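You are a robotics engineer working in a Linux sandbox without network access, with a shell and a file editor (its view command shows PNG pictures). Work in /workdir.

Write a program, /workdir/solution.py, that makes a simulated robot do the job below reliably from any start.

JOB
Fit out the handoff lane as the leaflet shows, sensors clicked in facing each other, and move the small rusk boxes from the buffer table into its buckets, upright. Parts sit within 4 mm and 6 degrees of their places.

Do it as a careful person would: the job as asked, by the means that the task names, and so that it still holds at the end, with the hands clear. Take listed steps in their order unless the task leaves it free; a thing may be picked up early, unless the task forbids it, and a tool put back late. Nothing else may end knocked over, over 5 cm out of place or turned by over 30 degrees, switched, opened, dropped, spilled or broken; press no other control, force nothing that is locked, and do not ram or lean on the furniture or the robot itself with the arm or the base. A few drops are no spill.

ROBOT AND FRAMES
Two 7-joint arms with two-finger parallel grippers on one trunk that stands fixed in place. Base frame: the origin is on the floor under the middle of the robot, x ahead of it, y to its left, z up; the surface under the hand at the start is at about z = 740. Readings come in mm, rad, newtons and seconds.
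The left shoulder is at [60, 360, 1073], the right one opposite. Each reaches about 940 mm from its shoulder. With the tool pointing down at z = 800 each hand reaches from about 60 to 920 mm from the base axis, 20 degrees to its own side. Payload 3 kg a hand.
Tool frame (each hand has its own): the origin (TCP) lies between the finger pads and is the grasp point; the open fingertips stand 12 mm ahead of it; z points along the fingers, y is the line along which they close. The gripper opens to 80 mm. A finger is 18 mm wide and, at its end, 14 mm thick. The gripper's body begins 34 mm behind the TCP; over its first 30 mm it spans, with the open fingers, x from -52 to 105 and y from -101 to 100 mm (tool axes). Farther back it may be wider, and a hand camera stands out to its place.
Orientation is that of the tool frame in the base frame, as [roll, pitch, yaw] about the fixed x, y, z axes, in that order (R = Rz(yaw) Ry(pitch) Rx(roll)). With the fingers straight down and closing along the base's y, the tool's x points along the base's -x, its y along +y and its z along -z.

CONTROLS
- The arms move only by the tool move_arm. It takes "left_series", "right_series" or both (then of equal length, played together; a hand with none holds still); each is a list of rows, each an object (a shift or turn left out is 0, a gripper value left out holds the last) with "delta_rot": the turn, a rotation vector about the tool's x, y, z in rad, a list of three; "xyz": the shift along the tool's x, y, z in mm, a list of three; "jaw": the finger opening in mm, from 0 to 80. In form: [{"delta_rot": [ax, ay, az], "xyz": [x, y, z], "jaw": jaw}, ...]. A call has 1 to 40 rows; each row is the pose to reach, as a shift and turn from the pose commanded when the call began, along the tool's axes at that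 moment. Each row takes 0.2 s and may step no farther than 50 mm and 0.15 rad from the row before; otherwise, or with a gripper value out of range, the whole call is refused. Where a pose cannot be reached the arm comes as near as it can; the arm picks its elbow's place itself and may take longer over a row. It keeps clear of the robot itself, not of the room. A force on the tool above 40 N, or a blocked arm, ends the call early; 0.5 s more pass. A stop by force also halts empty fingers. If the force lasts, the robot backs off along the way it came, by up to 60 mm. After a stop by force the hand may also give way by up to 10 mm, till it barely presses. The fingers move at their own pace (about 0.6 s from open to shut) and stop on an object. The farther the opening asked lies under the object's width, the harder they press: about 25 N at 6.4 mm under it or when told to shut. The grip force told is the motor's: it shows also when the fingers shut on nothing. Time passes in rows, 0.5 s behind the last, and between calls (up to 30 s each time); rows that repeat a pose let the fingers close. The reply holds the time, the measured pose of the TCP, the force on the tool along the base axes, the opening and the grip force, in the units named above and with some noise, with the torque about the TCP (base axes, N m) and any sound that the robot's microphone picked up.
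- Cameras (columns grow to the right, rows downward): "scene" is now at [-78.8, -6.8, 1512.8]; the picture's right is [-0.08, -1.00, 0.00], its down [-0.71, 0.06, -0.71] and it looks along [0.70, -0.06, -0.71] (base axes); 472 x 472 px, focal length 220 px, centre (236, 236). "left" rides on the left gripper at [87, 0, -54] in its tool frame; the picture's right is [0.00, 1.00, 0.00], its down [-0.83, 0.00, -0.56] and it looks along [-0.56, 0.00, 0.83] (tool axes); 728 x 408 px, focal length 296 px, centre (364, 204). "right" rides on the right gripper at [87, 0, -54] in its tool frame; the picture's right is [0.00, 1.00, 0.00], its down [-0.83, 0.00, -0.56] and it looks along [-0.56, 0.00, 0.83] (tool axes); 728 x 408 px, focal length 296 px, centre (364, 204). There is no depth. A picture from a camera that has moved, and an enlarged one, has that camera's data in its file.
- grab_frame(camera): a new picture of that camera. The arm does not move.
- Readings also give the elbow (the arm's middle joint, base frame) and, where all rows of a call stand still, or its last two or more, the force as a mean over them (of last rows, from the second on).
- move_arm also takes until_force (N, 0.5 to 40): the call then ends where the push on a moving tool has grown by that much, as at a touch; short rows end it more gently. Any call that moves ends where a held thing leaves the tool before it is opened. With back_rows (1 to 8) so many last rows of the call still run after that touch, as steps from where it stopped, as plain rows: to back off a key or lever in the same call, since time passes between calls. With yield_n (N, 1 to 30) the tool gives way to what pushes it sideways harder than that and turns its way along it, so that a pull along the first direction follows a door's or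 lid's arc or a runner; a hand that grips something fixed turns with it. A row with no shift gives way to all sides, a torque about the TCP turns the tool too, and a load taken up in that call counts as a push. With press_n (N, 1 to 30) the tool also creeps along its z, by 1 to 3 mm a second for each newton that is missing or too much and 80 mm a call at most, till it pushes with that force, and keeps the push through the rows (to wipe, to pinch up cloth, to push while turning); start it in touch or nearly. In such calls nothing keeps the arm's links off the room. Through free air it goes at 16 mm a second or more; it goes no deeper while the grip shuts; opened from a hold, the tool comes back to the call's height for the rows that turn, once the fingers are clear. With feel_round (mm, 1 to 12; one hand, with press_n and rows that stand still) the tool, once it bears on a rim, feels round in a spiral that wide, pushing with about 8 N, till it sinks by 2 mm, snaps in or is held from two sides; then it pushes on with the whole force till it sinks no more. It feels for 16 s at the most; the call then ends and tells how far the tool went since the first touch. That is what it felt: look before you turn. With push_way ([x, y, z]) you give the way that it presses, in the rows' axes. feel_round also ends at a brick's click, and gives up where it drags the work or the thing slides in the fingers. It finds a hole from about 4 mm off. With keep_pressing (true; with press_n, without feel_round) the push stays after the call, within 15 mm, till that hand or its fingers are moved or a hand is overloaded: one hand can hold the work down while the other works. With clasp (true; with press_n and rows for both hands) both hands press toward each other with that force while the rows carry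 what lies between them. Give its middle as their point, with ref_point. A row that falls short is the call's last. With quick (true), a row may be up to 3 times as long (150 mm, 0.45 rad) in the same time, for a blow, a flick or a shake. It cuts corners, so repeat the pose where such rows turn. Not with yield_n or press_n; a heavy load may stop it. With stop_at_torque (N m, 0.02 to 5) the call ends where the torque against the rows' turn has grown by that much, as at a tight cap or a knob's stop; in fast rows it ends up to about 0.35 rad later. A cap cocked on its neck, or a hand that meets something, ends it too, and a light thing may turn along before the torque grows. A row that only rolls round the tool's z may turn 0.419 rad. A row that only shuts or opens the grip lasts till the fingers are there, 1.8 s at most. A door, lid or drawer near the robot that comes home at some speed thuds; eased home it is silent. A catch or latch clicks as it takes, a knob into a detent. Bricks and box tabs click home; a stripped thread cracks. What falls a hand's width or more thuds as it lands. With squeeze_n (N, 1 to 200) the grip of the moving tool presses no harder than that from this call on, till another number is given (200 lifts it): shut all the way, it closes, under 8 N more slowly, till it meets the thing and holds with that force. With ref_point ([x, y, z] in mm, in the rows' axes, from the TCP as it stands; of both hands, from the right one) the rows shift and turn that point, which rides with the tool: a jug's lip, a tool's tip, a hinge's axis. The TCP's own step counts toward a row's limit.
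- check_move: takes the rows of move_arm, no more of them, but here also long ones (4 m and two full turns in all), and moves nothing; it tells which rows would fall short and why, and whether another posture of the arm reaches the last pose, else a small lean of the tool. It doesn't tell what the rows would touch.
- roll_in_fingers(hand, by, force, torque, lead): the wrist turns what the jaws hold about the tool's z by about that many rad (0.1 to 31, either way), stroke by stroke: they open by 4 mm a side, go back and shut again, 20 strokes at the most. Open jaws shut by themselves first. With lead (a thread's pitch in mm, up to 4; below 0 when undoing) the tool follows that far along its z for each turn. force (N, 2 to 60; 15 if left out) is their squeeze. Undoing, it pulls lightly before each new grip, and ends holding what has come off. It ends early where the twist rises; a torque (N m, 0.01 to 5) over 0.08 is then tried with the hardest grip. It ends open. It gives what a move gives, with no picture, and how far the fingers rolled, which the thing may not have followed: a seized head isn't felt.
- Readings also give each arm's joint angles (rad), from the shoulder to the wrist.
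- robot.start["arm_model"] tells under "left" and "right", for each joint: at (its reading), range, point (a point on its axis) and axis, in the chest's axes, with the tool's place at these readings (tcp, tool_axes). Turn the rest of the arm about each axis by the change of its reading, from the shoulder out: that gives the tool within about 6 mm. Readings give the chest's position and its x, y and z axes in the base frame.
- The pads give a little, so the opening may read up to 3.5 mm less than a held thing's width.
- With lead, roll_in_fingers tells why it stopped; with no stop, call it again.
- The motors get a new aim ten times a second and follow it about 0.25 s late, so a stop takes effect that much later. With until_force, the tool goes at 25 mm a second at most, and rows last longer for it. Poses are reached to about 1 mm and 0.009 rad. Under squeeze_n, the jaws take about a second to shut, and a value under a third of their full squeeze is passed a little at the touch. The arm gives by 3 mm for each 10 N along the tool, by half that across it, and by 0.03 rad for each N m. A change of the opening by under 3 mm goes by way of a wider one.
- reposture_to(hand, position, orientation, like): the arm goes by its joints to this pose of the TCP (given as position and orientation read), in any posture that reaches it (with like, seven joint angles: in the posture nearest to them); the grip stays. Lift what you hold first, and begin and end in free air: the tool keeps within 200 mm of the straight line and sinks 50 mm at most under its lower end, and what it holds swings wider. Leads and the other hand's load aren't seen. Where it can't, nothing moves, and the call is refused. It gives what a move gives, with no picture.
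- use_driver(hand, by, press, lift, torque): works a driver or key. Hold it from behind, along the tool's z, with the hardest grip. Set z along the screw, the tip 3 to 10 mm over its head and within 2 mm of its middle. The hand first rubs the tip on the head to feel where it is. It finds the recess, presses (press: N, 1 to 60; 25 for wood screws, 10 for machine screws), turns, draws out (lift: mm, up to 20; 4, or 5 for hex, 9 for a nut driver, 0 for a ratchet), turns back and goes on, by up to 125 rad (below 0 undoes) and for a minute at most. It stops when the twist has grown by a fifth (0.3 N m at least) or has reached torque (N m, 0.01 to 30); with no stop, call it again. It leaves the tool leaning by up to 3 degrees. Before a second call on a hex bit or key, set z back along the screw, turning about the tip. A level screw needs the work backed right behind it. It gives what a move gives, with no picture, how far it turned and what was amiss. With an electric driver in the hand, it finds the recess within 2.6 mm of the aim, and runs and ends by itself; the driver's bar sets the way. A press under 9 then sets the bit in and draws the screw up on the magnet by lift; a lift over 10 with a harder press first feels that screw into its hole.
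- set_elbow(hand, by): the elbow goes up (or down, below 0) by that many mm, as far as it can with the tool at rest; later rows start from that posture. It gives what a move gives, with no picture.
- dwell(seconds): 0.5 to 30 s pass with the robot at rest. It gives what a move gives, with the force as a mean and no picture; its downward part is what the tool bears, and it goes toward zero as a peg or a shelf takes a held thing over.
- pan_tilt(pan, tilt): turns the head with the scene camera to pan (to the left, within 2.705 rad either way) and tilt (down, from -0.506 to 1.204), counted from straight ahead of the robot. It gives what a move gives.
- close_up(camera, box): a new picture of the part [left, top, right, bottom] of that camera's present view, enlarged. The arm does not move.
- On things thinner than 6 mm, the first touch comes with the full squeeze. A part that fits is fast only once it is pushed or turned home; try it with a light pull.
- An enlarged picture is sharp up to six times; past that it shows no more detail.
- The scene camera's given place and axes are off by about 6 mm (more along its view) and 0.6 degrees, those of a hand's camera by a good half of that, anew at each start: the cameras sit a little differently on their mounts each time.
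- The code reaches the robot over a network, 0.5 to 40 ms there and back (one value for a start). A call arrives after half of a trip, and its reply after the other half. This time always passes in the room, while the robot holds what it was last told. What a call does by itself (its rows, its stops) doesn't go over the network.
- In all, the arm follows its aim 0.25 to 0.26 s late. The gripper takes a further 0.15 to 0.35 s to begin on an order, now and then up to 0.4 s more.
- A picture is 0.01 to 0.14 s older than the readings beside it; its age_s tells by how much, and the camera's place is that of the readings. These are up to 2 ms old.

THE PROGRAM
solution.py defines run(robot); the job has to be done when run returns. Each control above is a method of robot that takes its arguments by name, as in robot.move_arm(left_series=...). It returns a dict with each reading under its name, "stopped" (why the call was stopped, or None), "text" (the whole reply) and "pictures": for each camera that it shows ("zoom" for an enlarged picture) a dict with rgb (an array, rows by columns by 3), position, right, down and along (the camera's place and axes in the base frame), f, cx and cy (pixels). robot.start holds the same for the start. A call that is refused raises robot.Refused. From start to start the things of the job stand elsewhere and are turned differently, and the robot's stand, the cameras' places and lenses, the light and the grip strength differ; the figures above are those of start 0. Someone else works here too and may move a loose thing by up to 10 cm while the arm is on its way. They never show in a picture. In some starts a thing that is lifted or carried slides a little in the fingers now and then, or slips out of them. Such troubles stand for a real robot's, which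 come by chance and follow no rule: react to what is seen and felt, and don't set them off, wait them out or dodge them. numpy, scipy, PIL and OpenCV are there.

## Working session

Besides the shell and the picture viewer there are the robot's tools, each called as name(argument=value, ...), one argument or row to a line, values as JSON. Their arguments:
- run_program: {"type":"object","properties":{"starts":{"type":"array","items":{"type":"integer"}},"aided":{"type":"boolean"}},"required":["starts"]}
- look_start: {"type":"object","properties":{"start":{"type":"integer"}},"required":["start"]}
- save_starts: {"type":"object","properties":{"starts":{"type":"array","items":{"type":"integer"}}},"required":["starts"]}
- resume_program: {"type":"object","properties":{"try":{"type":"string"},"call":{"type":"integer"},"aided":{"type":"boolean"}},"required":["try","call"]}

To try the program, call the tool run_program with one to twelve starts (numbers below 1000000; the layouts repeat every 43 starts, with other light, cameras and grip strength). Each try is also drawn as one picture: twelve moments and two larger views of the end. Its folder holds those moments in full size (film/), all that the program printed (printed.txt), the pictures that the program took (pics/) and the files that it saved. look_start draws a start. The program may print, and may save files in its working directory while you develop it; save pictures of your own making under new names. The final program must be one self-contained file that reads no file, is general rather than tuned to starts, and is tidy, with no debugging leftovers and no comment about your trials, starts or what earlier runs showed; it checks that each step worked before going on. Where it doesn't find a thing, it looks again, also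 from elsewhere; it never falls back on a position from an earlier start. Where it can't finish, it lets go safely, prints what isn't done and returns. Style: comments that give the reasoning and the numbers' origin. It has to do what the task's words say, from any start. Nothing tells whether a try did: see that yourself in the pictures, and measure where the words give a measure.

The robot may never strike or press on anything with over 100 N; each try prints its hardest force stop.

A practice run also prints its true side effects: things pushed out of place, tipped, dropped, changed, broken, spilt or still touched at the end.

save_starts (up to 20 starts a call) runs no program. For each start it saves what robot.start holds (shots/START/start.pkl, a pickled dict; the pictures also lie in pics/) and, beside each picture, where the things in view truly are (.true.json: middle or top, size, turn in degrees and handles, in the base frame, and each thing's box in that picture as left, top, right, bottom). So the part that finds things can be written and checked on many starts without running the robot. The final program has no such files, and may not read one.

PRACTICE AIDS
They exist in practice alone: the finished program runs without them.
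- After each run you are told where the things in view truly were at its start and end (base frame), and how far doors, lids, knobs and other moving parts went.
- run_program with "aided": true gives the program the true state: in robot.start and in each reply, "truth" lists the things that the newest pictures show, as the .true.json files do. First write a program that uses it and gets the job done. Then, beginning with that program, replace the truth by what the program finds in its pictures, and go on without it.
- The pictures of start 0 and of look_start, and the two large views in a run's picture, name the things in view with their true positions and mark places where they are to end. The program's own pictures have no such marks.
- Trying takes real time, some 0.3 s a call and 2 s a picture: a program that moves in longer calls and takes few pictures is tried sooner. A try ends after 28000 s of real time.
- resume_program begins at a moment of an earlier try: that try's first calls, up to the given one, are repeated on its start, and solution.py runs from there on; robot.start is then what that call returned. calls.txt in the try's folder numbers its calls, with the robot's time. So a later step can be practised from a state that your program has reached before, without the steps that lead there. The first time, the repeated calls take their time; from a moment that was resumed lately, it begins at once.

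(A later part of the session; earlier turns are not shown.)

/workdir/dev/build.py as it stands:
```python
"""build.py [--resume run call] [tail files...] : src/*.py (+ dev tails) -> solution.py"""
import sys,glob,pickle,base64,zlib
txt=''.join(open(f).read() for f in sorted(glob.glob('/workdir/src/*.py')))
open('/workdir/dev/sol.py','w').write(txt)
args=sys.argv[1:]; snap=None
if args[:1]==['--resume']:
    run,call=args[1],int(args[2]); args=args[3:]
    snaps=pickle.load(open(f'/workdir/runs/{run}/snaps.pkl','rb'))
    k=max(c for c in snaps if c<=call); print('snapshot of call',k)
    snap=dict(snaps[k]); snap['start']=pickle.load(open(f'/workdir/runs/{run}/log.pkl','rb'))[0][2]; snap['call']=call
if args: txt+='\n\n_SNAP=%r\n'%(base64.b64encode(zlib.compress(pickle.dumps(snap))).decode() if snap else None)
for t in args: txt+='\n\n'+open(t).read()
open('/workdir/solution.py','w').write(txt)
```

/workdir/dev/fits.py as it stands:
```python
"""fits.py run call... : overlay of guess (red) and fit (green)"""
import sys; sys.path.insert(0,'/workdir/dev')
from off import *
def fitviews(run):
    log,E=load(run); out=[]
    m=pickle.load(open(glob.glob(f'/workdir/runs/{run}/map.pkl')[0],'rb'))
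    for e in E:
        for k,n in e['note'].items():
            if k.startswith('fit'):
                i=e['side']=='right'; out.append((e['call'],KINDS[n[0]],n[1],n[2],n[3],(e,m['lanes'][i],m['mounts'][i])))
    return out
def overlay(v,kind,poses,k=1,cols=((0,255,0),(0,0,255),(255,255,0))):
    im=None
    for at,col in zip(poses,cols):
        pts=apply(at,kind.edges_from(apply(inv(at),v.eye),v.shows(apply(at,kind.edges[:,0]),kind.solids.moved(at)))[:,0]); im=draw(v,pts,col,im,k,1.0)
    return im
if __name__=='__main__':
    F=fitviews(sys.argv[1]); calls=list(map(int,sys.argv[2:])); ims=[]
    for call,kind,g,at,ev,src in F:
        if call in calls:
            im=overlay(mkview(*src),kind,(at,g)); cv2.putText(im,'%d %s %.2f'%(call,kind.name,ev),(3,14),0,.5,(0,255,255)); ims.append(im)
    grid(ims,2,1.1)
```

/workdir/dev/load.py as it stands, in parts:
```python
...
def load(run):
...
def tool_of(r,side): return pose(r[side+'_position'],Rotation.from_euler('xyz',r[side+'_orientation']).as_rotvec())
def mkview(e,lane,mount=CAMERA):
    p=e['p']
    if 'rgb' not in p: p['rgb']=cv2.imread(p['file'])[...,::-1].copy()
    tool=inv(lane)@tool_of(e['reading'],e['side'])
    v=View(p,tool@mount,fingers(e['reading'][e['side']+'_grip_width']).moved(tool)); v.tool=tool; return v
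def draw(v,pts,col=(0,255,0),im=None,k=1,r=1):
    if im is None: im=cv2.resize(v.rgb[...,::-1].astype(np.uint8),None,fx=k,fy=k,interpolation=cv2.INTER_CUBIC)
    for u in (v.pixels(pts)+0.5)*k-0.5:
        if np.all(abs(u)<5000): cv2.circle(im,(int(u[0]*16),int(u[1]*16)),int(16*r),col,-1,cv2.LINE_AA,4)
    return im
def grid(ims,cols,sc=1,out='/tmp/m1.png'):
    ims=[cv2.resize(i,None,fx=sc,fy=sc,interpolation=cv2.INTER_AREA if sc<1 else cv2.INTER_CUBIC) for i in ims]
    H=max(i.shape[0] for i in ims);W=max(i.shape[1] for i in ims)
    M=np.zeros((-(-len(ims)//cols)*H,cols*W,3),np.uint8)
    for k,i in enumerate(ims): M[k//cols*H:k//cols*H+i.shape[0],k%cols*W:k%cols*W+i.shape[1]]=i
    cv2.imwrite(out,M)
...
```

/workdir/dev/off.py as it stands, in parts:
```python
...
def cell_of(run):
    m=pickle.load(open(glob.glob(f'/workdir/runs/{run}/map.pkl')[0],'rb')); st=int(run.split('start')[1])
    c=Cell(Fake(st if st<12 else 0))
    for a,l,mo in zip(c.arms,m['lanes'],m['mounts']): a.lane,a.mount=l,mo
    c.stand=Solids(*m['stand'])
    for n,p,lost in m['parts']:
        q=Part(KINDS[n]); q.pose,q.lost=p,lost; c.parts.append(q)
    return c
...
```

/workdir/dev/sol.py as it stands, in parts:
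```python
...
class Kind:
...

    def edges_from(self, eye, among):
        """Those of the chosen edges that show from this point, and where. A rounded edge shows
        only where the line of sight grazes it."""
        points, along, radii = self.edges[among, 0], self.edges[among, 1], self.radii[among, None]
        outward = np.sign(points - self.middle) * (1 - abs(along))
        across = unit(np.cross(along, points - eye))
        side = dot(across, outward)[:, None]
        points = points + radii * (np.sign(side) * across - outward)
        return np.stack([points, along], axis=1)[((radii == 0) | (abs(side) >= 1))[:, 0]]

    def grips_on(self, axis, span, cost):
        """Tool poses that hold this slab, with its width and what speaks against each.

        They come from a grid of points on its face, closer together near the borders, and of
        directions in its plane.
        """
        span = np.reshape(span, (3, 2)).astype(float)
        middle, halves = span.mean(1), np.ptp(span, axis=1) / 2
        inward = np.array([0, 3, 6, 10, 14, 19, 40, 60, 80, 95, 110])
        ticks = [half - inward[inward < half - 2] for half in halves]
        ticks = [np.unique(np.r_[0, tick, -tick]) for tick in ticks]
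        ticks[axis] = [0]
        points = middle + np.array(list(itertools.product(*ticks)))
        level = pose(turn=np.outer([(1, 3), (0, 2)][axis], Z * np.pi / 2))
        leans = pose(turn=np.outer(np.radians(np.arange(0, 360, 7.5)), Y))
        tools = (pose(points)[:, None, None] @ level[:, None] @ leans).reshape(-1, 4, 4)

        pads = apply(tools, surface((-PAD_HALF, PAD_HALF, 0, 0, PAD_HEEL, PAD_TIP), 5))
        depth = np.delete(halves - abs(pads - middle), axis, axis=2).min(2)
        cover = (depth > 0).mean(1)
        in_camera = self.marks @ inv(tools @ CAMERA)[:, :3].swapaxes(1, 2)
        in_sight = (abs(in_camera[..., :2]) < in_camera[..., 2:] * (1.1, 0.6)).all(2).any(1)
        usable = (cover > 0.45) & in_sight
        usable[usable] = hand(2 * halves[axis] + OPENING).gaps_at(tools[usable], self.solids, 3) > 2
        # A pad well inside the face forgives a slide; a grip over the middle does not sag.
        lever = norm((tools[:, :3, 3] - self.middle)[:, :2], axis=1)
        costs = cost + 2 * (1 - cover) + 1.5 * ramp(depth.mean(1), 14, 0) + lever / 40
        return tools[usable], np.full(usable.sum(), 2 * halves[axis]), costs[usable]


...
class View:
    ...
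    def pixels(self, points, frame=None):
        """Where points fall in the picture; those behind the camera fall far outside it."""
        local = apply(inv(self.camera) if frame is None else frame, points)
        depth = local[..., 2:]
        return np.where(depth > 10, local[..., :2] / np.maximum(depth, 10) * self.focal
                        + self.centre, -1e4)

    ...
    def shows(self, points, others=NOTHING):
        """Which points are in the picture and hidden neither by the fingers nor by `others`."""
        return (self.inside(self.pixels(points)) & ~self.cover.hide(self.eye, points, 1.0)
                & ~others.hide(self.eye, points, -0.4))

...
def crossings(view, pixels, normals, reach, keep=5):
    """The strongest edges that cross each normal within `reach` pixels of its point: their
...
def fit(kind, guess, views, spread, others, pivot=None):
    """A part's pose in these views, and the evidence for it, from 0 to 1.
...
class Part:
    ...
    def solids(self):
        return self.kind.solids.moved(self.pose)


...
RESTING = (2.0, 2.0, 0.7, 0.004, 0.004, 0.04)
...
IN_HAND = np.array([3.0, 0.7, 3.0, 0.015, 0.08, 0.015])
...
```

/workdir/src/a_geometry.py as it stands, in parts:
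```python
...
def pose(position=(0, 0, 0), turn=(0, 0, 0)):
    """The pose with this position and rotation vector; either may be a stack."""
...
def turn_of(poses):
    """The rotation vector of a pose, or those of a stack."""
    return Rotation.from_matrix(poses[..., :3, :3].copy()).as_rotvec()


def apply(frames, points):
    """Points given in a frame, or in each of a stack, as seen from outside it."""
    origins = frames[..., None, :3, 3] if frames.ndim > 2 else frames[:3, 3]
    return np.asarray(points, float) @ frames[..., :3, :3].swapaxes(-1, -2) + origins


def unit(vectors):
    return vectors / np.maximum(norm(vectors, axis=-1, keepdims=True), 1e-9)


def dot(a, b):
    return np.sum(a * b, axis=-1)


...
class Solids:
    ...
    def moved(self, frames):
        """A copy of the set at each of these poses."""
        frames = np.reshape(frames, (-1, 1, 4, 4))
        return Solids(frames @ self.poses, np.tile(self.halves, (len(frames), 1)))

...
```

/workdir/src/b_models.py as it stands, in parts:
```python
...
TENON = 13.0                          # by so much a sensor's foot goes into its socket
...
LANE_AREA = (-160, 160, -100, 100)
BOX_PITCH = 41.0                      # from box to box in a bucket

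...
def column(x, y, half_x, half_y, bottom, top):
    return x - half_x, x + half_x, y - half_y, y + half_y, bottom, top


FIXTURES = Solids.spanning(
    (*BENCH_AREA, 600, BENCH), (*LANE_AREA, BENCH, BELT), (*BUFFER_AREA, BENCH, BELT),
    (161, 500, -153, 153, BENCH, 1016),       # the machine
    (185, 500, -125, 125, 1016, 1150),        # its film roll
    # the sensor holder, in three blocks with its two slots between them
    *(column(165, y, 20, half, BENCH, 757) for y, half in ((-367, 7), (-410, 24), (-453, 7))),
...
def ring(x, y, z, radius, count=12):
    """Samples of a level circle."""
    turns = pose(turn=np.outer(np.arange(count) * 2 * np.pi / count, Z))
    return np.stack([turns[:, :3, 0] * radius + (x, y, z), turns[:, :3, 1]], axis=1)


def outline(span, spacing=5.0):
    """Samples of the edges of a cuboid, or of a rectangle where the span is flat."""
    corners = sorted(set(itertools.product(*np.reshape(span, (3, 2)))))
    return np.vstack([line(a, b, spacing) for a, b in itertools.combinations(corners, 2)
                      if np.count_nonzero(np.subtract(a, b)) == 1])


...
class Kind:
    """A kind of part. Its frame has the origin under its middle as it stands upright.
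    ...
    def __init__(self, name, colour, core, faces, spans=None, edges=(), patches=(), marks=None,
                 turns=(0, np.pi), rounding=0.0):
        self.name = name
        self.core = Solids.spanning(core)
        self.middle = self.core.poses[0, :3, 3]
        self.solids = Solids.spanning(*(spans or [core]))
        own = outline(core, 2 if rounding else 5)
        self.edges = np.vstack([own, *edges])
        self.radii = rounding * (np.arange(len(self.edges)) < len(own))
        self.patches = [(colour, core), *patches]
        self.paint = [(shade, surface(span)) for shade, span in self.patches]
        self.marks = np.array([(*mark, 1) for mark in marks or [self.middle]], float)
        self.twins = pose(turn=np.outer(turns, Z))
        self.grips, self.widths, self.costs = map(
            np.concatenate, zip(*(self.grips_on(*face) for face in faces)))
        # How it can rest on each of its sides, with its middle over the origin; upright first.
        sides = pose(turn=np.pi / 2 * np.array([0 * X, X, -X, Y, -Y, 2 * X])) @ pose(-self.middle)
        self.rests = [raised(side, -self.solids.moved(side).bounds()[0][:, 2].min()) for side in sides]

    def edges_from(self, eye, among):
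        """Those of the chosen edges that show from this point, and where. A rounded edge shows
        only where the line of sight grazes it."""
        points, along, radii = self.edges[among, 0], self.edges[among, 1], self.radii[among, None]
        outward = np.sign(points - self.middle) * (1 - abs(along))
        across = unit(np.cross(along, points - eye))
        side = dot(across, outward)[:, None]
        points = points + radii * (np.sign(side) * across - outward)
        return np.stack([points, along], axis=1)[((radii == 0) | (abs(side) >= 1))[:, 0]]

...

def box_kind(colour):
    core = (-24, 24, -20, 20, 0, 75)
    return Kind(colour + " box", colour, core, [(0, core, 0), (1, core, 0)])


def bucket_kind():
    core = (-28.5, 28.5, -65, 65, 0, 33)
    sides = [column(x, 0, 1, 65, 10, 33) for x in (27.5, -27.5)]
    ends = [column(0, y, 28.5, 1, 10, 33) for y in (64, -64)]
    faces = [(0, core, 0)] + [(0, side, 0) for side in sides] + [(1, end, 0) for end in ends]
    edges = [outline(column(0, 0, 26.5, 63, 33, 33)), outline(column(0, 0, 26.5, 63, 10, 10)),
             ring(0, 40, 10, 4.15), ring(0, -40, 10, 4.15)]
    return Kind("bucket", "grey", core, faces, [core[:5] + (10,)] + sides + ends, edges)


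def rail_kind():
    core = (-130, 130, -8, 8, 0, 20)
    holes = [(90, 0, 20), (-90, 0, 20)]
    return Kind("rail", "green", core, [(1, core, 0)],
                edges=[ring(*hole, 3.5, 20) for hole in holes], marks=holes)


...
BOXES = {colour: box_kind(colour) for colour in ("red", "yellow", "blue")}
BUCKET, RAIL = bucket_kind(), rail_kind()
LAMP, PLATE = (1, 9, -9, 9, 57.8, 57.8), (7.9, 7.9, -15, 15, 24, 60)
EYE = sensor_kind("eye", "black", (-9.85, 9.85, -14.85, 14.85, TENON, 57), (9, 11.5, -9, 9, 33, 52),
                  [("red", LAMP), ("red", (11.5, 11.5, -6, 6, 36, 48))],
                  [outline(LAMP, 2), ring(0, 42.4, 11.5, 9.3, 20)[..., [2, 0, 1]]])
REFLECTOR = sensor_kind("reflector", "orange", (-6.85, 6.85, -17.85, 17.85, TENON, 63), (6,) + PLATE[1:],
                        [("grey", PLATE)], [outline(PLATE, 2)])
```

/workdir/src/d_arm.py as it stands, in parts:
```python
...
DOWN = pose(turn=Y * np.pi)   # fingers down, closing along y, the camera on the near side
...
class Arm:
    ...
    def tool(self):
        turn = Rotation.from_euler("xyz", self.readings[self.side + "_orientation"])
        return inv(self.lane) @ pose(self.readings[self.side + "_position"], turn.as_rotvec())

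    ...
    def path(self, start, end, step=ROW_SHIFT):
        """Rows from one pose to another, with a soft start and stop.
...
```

View /tmp/m1.png

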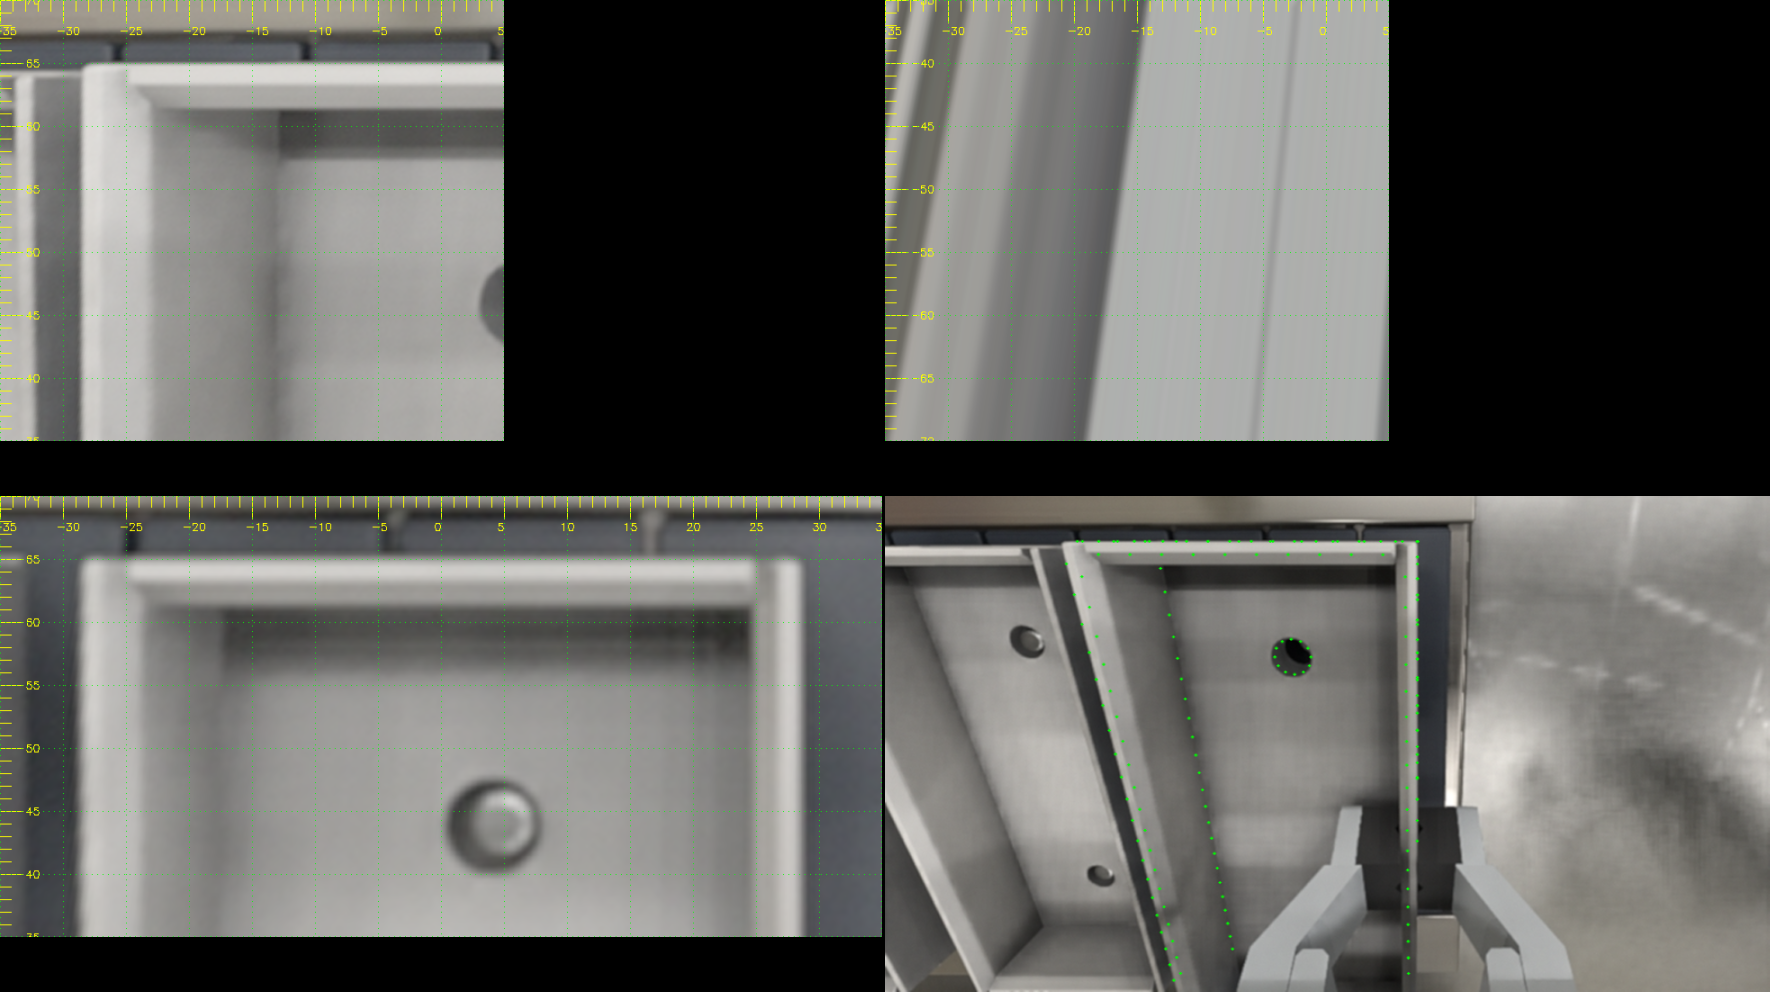

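```bash
cd /workdir && python - <<'EOF'
s=open('src/b_models.py').read()
a=s.index("def box_kind"); b=s.index("def rail_kind")
s=s[:a]+'''def box_kind(colour):
    core = (-24, 24, -20, 20, 0, 75)
    return Kind(colour + " box", colour, core, [(0, core, 0), (1, core, 0)], rounding=1.5)


def bucket_kind():
    """Its walls are 3.5 mm thick and chamfered over their top 3 mm; two holes take the studs."""
    core = (-28.5, 28.5, -65, 65, 0, 33)
    sides = [column(x, 0, 1.75, 65, BUCKET_FLOOR, 33) for x in (26.75, -26.75)]
    ends = [column(0, y, 28.5, 1.75, BUCKET_FLOOR, 33) for y in (63.25, -63.25)]
    faces = [(0, core, 0)] + [(0, side, 0) for side in sides] + [(1, end, 0) for end in ends]
    edges = [outline(column(0, 0, 25, 61.5, z, z)) for z in (30, BUCKET_FLOOR)]
    edges += [ring(0, y, BUCKET_FLOOR, 4.25) for y in (40, -40)]
    return Kind("bucket", "grey", core, faces, [core[:5] + (BUCKET_FLOOR,)] + sides + ends, edges)


'''+s[b:]
s=s.replace("BOX_PITCH = 41.0 ","BUCKET_FLOOR = 11.0\nBOX_PITCH = 41.0 ")
s=s.replace("(-9.85, 9.85, -14.85, 14.85, TENON, 57), (9, 11.5","(-10, 10, -15, 15, TENON, 57), (10, 11.5")
s=s.replace("(-6.85, 6.85, -17.85, 17.85, TENON, 63), (6,)","(-7, 7, -18, 18, TENON, 63), (7,)")
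s=s.replace("np.sign(side) * across - outward","0.9 * np.sign(side) * across - outward")
s=s.replace('''A rounded edge shows
        only where the line of sight grazes it."""''','''A rounded edge shows
        only where the line of sight grazes it, less a tenth of its radius that is lost in shade."""''')
s=s.replace("outline(core, 2 if rounding else 5)","outline(core, 3 if rounding else 5)")
open('src/b_models.py','w').write(s)
EOF
python dev/build.py; cat > dev/m12.py <<'EOF'
import sys; sys.path.insert(0,'/workdir/dev')
from fits import *
run='015_start0'; F=fitviews(run); c=cell_of(run); log,E=load(run)
ST=pickle.load(open('/tmp/stand.pkl','rb'))
def mk(colour,f,r,shade):
    k=Kind.__new__(Kind); o=BOXES[colour]; k.__dict__.update(o.__dict__); k.radii=np.full(len(k.edges),r)
    def ef(eye,among,self=k):
        points, along, radii = self.edges[among, 0], self.edges[among, 1], self.radii[among, None]
        outward = np.sign(points - self.middle) * (1 - abs(along)); across = unit(np.cross(along, points - eye)); side = dot(across, outward)[:, None]
        points = points + radii * (np.where(abs(side)>=1,f*np.sign(side) * across,outward*.707) - outward)
        return np.stack([points, along], axis=1)[(abs(side[:,0])>=1)|bool(shade)]
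    k.edges_from=ef
    return k
pairs=[(265,268,273),(282,285,290),(300,303,307),(325,328,333),(350,353,358),(367,370,374)]
for par in [(.9,1.5,0),(.9,1.5,1),(.8,1.5,0),(.8,1.5,1),(.8,1.2,1),(.7,1.2,1)]:
    R=[];S=[]
    for (a,g,h),tp in zip(pairs,ST):
        call,kind,guess,at,ev,src=[f for f in F if f[0]==h][0]; v=mkview(*src); arm=c.arms[src[0]['side']=='right']
        k=mk(kind.name.split()[0],*par); ih=inv(v.tool)@guess
        tg=inv(arm.lane)@tool_of(log[g][2],arm.side)
        v0=mkview(*[f for f in F if f[0]==a][0][5]); s,ev0=fit(k,tg@ih,[v0],RESTING,FIXTURES)
        at,ev=fit(k,guess,[v],IN_HAND,FIXTURES,v.tool); m=inv(v.tool)@at
        P=[(0,0,0),(0,0,75)]
        R.append(np.r_[(apply(m,P)-apply(inv(tg)@tp,P))[:,[0,2]].ravel(),ev]); S.append(np.r_[(apply(inv(tg)@s,P)-apply(inv(tg)@tp,P))[0],ev0])
    print(par,'\n hand foot x',np.array(R)[:,0],'top x',np.array(R)[:,2],'mean',np.mean(R,0),'\n stand x',np.array(S)[:,0],np.mean(S,0))
for call,kind,g,at,ev,src in fitviews('013_start0'):
    if kind is BUCKET and call in (77,99,118,123,142):
        v=mkview(*src); a,e=fit(kind,g,[v],IN_HAND,FIXTURES,v.tool); print(call,ev,e,(inv(v.tool)@a)[:3,3]-(inv(v.tool)@at)[:3,3])
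EOF
python dev/m12.py
```

```text
(0.9, 1.5, 0) 
 hand foot x [-0.45 -0.44  2.58 -1.12 -0.8   0.85] top x [-0.21 -0.34 -1.11 -0.68 -0.56 -0.84] mean [ 0.1  -0.23 -0.62 -0.15  0.81] 
 stand x [-0.72 -0.28 -0.58 -0.39  0.23 -0.03] [-0.3   0.04 -0.08  0.72]
(0.9, 1.5, 1) 
 hand foot x [-0.25  0.05  1.54 -0.95 -0.67 -0.22] top x [-0.45 -0.74 -0.82 -0.93 -0.8  -0.64] mean [-0.08 -0.23 -0.73 -0.16  0.8 ] 
 stand x [ 0.    0.1  -0.3  -0.41  0.15 -0.15] [-0.1   0.19  0.16  0.71]
(0.8, 1.5, 0) 
 hand foot x [ 0.35  0.23  3.22 -0.59  0.38  1.19] top x [ 0.41  0.16 -0.37 -0.17 -0.11 -0.41] mean [ 0.8  -0.66 -0.08 -0.56  0.84] 
 stand x [-1.28  0.01 -0.17  0.27  0.75  0.43] [ 0.   -0.    0.36  0.6 ]
(0.8, 1.5, 1) 
 hand foot x [ 0.53  0.43  2.16 -0.41  0.49  0.32] top x [ 0.33 -0.38 -0.18 -0.41 -0.33 -0.17] mean [ 0.59 -0.58 -0.19 -0.52  0.82] 
 stand x [ 0.1   0.25 -0.13 -0.18  0.27  0.23] [0.09 0.28 0.11 0.62]
(0.8, 1.2, 1) 
 hand foot x [-0.13  0.05  1.63 -0.89 -0.64 -0.19] top x [-0.23 -0.58 -0.67 -0.88 -0.74 -0.61] mean [-0.03 -0.27 -0.62 -0.21  0.8 ] 
 stand x [ 0.01  0.1  -0.27 -0.39  0.16 -0.12] [-0.08  0.22  0.13  0.7 ]
(0.7, 1.2, 1) 
 hand foot x [ 0.46  0.38  2.27 -0.47  0.4   0.22] top x [ 0.35  0.02 -0.19 -0.47 -0.39 -0.25] mean [ 0.54 -0.56 -0.15 -0.5   0.83] 
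 stand x [-1.24  0.23 -0.13 -0.22  0.26  0.14] [-0.16  0.3   0.11  0.62]
77 0.82866234 0.90069175 [ 1.11 -0.01 -1.08]
99 0.6341416 0.7236073 [ 0.19 -0.16 -0.13]
118 0.6371819 0.775064 [-0.16 -1.28  0.76]
123 0.59630466 0.73566186 [-0.19 -1.24  0.78]
142 0.64602494 0.8015731 [-0.04 -0.08  0.03]
```

```bash
cd /workdir && python - <<'EOF'
s=open('src/b_models.py').read()
a=s.index("    def edges_from"); b=s.index("    def grips_on")
s=s[:a]+'''    def edges_from(self, eye, among):
        """Where the chosen edges show from this point. A rounded edge shows where the line of
        sight grazes it, less the bit that is lost in shade, or else along its middle."""
        points, along, radii = self.edges[among, 0], self.edges[among, 1], self.radii[among, None]
        outward = np.sign(points - self.middle) * (1 - abs(along))
        across = unit(np.cross(along, points - eye))
        side = dot(across, outward)[:, None]
        bulge = np.where(abs(side) >= 1, 0.87 * np.sign(side) * across, unit(outward))
        return np.stack([points + radii * (bulge - outward), along], axis=1)

'''+s[b:]
open('src/b_models.py','w').write(s)
EOF
python dev/build.py; cat > dev/m15.py <<'EOF'
import sys; sys.path.insert(0,'/workdir/dev')
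from fits import *
import sol
A=sol.align; last=[]
def al(*a):
    r=A(*a); last.append(r[1].mean()); return r
sol.align=al
F=fitviews('015_start0'); ims=[]
for call,kind,g,at,ev,src in F:
    if call in (225,233,243,246,253,262,282,350,365,298):
        v=mkview(*src); hand_=call in(233,253)
        a,e=fit(kind,g,[v],IN_HAND if hand_ else RESTING,FIXTURES,v.tool if hand_ else None); print(call,kind.name,'%.2f -> %.2f edges %.2f'%(ev,e,last[-1]),a[:3,3]-at[:3,3],a[2,3].round(1))
        if call in(282,350) and len(ims)<6:
            u=v.pixels(apply(a,kind.middle)[None])[0]; k=4; im=cv2.copyMakeBorder(overlay(v,kind,(a,),k=k),*[300]*4,0); x,y=(u*k).astype(int); ims.append(im[y:y+600,x:x+600])
grid(ims,3,1)
EOF
python dev/m15.py
```

```text
225 eye 0.85 -> 0.85 edges 0.85 [0.02 0.23 0.15] 739.7
233 eye 0.82 -> 0.78 edges 0.78 [-0.02  0.09  0.19] 836.3
243 eye 0.87 -> 0.84 edges 0.84 [0.06 0.2  0.48] 807.0
246 reflector 0.74 -> 0.70 edges 0.70 [-0.4  -0.25  0.07] 740.0
253 reflector 0.80 -> 0.74 edges 0.74 [-0.21 -0.02  0.3 ] 834.3
262 reflector 0.68 -> 0.57 edges 0.57 [ 0.03  0.18 -0.26] 807.2
282 yellow box 0.81 -> 0.52 edges 0.52 [-0.4  -0.79 -0.13] 779.7
282 red box 0.85 -> 0.80 edges 0.80 [-0.09  0.08  0.98] 780.6
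282 red box 0.69 -> 0.53 edges 0.53 [-0.26  0.07  0.15] 779.7
282 yellow box 0.76 -> 0.60 edges 0.60 [-0.51  0.32  0.27] 780.0
282 yellow box 0.86 -> 0.59 edges 0.59 [-0.48  0.24  0.24] 779.7
282 blue box 0.83 -> 0.70 edges 0.70 [-0.54  1.23  0.98] 780.4
282 red box 0.67 -> 0.73 edges 0.73 [-0.76  0.66  0.41] 780.0
298 yellow box 0.84 -> 0.45 edges 0.45 [ 0.65  0.61 -0.19] 790.4
350 yellow box 0.69 -> 0.44 edges 0.44 [-0.16  0.63  0.36] 780.2
350 blue box 0.65 -> 0.74 edges 0.74 [-1.42  0.51  0.4 ] 779.9
350 red box 0.71 -> 0.56 edges 0.56 [-0.32  0.46  0.37] 779.8
350 red box 0.79 -> 0.73 edges 0.73 [-0.37  0.81  0.74] 780.1
350 blue box 0.81 -> 0.39 edges 0.52 [-0.72  0.26  0.78] 780.2
350 yellow box 0.92 -> 0.60 edges 0.60 [-1.34  0.08  0.36] 779.8
350 red box 0.86 -> 0.77 edges 0.77 [-0.09  1.1   1.06] 780.6
365 red box 0.86 -> 0.56 edges 0.56 [-1.48  0.26  0.84] 790.5
```

View /tmp/m1.png

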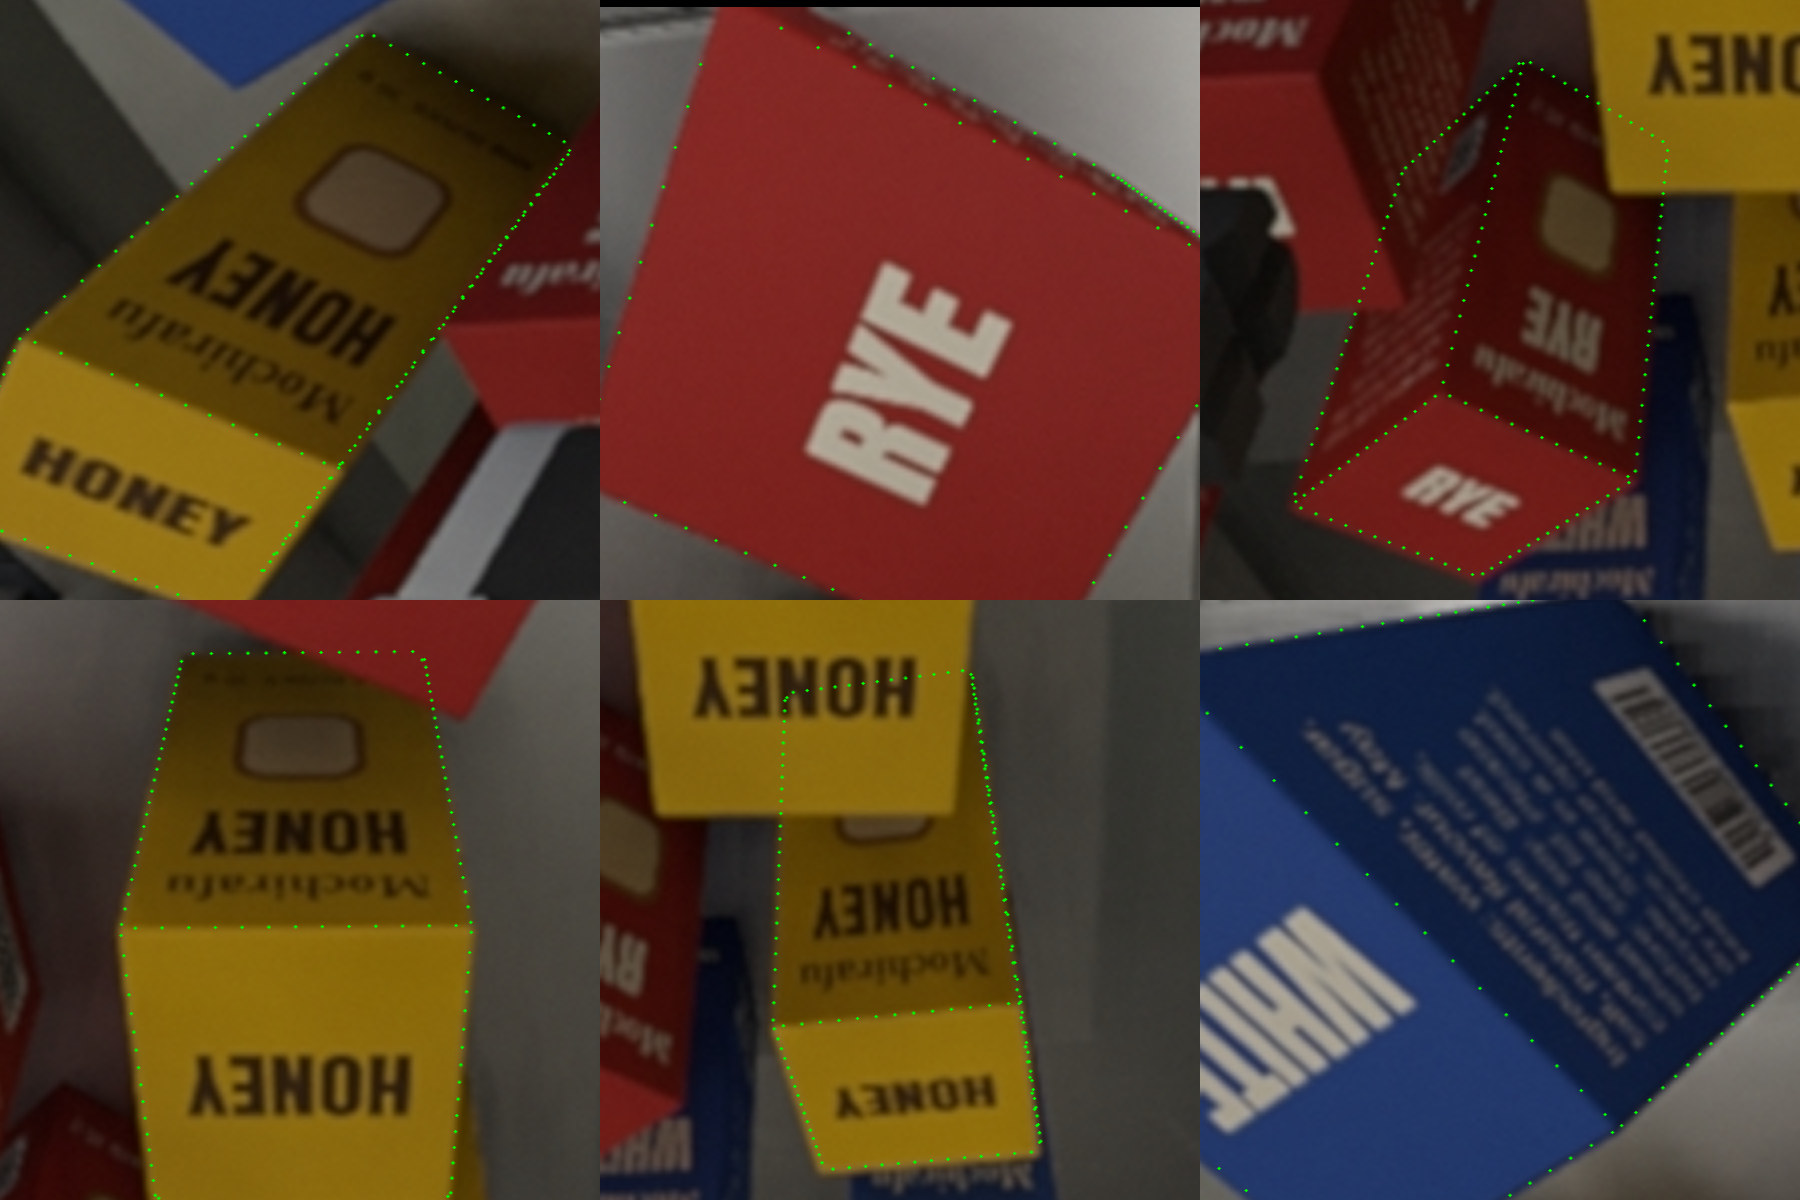

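```bash
cd /workdir && cat > dev/m16.py <<'EOF'
import sys; sys.path.insert(0,'/workdir/dev')
from off import *
for run in ('013_start0','012_start5'):
  log,E=load(run); prev=None; n=0
  for e in E:
    p=e['p']
    if p['f']<330 and log[e['call']][0]=='grab_frame': prev=e
    elif prev and prev['side']==e['side'] and prev['reading'] is e['reading'] and n<9:
        n+=1; q=prev['p']; W=cv2.imread(q['file'],0).astype(np.float32); Zm=cv2.imread(p['file'],0).astype(np.float32); k=p['f']/q['f']
        Zs=cv2.GaussianBlur(Zm,(0,0),0.55*k)
        M=np.array([[1/k,0,q['cx']-.5-(p['cx']-.5)/k],[0,1/k,q['cy']-.5-(p['cy']-.5)/k]],np.float32)
        cc,M2=cv2.findTransformECC(Zs,W,M.copy(),cv2.MOTION_AFFINE,(3,100,1e-6),None,1)
        mid=np.array([Zm.shape[1]/2,Zm.shape[0]/2,1])
        print(log[e['call']][1]['box'],Zm.shape,'k %.3f'%k,'scale x %.4f y %.4f'%(M2[0,0]*k,M2[1,1]*k),'shift',(M2-M)@mid,'cc %.3f'%cc, np.array(p['along'])-q['along'])
EOF
python dev/m16.py
```

```text
[482, 158, 648, 251] (408, 728) k 4.385 scale x 0.9940 y 0.9892 shift [0.25 0.08] cc 0.980 [0. 0. 0.]
[80, 157, 245, 250] (408, 728) k 4.387 scale x 0.9914 y 0.9925 shift [0.17 0.05] cc 0.989 [0. 0. 0.]
[292, 161, 438, 243] (408, 728) k 4.975 scale x 1.0025 y 0.9955 shift [0.1  0.14] cc 0.973 [0. 0. 0.]
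[293, 160, 439, 241] (408, 728) k 4.986 scale x 0.9978 y 0.9915 shift [-0.06  0.08] cc 0.933 [0. 0. 0.]
[272, 149, 454, 251] (408, 728) k 4.000 scale x 0.9952 y 0.9928 shift [0.03 0.09] cc 0.994 [0. 0. 0.]
[286, 158, 445, 247] (408, 728) k 4.578 scale x 0.9951 y 0.9958 shift [0.09 0.27] cc 0.987 [0. 0. 0.]
[284, 158, 443, 247] (408, 728) k 4.578 scale x 0.9972 y 0.9916 shift [ 0.14 -0.05] cc 0.990 [ 0. -0.  0.]
[78, 156, 244, 249] (408, 728) k 4.385 scale x 0.9917 y 0.9918 shift [0.17 0.01] cc 0.988 [-0.  0.  0.]
[481, 155, 646, 248] (408, 728) k 4.387 scale x 0.9946 y 0.9877 shift [0.18 0.04] cc 0.982 [-0.  0.  0.]
[482, 157, 647, 250] (408, 728) k 4.387 scale x 0.9962 y 0.9960 shift [0.18 0.07] cc 0.974 [-0.  0.  0.]
[80, 157, 245, 249] (408, 728) k 4.412 scale x 0.9953 y 0.9961 shift [ 0.02 -0.06] cc 0.989 [-0.  0.  0.]
[292, 161, 438, 243] (408, 728) k 4.975 scale x 1.0014 y 0.9991 shift [0.18 0.12] cc 0.955 [ 0. -0.  0.]
[285, 156, 442, 244] (408, 728) k 4.636 scale x 0.9993 y 0.9960 shift [-0.06  0.03] cc 0.938 [0. 0. 0.]
[273, 149, 455, 252] (408, 728) k 3.961 scale x 0.9981 y 0.9861 shift [0.09 0.16] cc 0.992 [0. 0. 0.]
[286, 157, 446, 246] (408, 728) k 4.550 scale x 0.9987 y 0.9957 shift [0.08 0.18] cc 0.990 [0. 0. 0.]
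[284, 158, 443, 247] (408, 728) k 4.578 scale x 0.9963 y 0.9653 shift [-0.03 -0.05] cc 0.980 [0. 0. 0.]
[80, 158, 245, 251] (408, 728) k 4.387 scale x 0.9944 y 0.9924 shift [ 0.04 -0.02] cc 0.990 [0. 0. 0.]
[481, 158, 646, 251] (408, 728) k 4.387 scale x 0.9958 y 0.9934 shift [0.22 0.2 ] cc 0.978 [0. 0. 0.]
```

```bash
cd /workdir && cat > dev/m17.py <<'EOF'
import sys; sys.path.insert(0,'/workdir/dev')
from fits import *
run='015_start0'; F=fitviews(run); c=cell_of(run); log,E=load(run)
ST=pickle.load(open('/tmp/stand.pkl','rb'))
pairs=[(265,268,273),(282,285,290),(300,303,307),(325,328,333),(350,353,358),(367,370,374)]
ims=[]
for (a,g,h),tp in zip(pairs,ST):
    call,kind,guess,at,ev,src=[f for f in F if f[0]==h][0]; v=mkview(*src); arm=c.arms[src[0]['side']=='right']
    tg=inv(arm.lane)@tool_of(log[g][2],arm.side); ih=inv(tg)@tp
    # centre it between the pads
    w=np.argmax(abs(ih[1,:3])); yaw=turn_of(ih@inv(pose(turn=np.round(turn_of(ih@inv(DOWN))/(np.pi/2))*(np.pi/2)*Z)@DOWN))
    ih=pose(turn=-yaw*(1,0,1))@ih; ih[1,3]=0
    A=v.tool@ih; ed=kind.edges[v.shows(apply(A,kind.edges[:,0]),kind.solids.moved(A))]
    u=v.pixels(apply(A,ed[:,0])); n=unit(v.pixels(apply(A,ed[:,0]+.1*ed[:,1]))-u)[:,::-1]*(1,-1)
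    n*=np.sign(dot(n,u-v.pixels(apply(A,kind.middle)[None])))[:,None]
    m,wt=crossings(v,u,n,7); dist=apply(inv(v.camera)@A,ed[:,0])[:,2]; mm=m[:,0]*dist/v.focal
    key=np.round(ed[:,0]*(1-abs(ed[:,1]))).astype(int); print(h,'eye',apply(inv(A),v.eye),'f',v.focal,'jaw',log[g][2][arm.side+'_grip_width'])
    for k in np.unique(key,axis=0):
        s=(key==k).all(1); print('   ',k,s.sum(),'out %.2f'%np.median(mm[s]), mm[s][[1,-2]] if s.sum()>3 else '')
    if h in (333,374): ims.append(draw(v,apply(A,ed[:,0]),k=2.4,r=1.3)[:,350:-350])
grid(ims,2,.9)
EOF
python dev/m17.py
```

```text
273 eye [101.18  -3.17  99.02] f 467.4 jaw 39.2
    [-24   0  75] 13 out 0.36 [0.36 0.93]
    [  0 -20   0] 1 out 0.12 
    [  0 -20  75] 5 out -0.32 [-0.32 -0.24]
    [ 0 20 75] 6 out -0.45 [-0.45 -0.51]
    [ 24 -20   0] 25 out -0.32 [-0.29 -0.32]
    [24  0  0] 13 out -0.72 [-0.78 -0.55]
    [24  0 75] 13 out 0.61 [0.64 0.63]
    [24 20  0] 25 out -0.73 [ 0.16 -0.68]
290 eye [103.33  -3.3  123.04] f 498.3 jaw 38.8
    [  0 -20   0] 1 out -0.08 
    [  0 -20  75] 6 out -0.38 [-0.37 -0.39]
    [ 0 20 75] 7 out -0.74 [-0.72 -0.73]
    [ 24 -20   0] 17 out -0.34 [-0.46 -0.26]
    [24  0  0] 13 out -0.49 [-0.4  -0.52]
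    [24  0 75] 13 out -0.31 [-0.35  0.7 ]
    [24 20  0] 17 out -0.78 [-0.96 -0.75]
307 eye [103.57  -3.31 117.13] f 506.7 jaw 38.9
    [-24   0  75] 13 out 1.68 [ 1.68 -1.91]
    [  0 -20   0] 1 out 0.43 
    [  0 -20  75] 5 out -1.07 [-1.17 -1.1 ]
    [ 0 20 75] 6 out -1.57 [-1.77 -1.55]
    [ 24 -20   0] 25 out -0.28 [-0.05 -0.28]
    [24  0  0] 13 out 1.34 [1.33 1.37]
    [24  0 75] 13 out -0.29 [-0.91  0.22]
    [24 20  0] 25 out -0.55 [-0.29 -0.88]
333 eye [-87.01   1.38 124.05] f 482.4 jaw 39.0
    [-24 -20   0] 25 out -1.09 [-1.32  0.28]
    [-24   0   0] 13 out -1.04 [-0.94 -1.26]
    [-24   0  75] 13 out 0.23 [1.07 0.23]
    [-24  20   0] 25 out -0.51 [-0.4  -0.52]
    [  0 -20  75] 5 out -0.57 [-0.6  -0.56]
    [ 0 20 75] 5 out -0.25 [-0.25 -0.26]
    [24  0 75] 13 out 0.61 [0.31 0.76]
358 eye [ 84.46  -3.3  118.41] f 454.9 jaw 38.9
    [-24   0  75] 13 out 0.43 [0.16 0.51]
    [  0 -20  75] 4 out -0.16 [-0.15 -0.17]
    [ 0 20 75] 5 out -0.58 [-0.58 -0.59]
    [ 24 -20   0] 25 out -0.61 [-0.69 -0.33]
    [24  0  0] 13 out -0.81 [-0.74 -0.83]
    [24  0 75] 13 out 0.06 [1.  0.1]
    [24 20  0] 25 out -0.88 [-0.82 -0.88]
374 eye [  3.3   84.71 125.38] f 513.2 jaw 46.8
    [-24   0  75] 4 out -0.85 [-0.85 -0.85]
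    [-24  20   0] 25 out -1.15 [ 0.46 -1.06]
    [  0 -20  75] 16 out -0.14 [-0.31  0.01]
    [ 0 20  0] 16 out 1.56 [-0.28 -0.53]
    [ 0 20 75] 16 out -0.16 [ 0.16 -0.11]
    [24  0 75] 3 out -0.18 
    [24 20  0] 25 out -0.19 [-0.12 -0.42]
```

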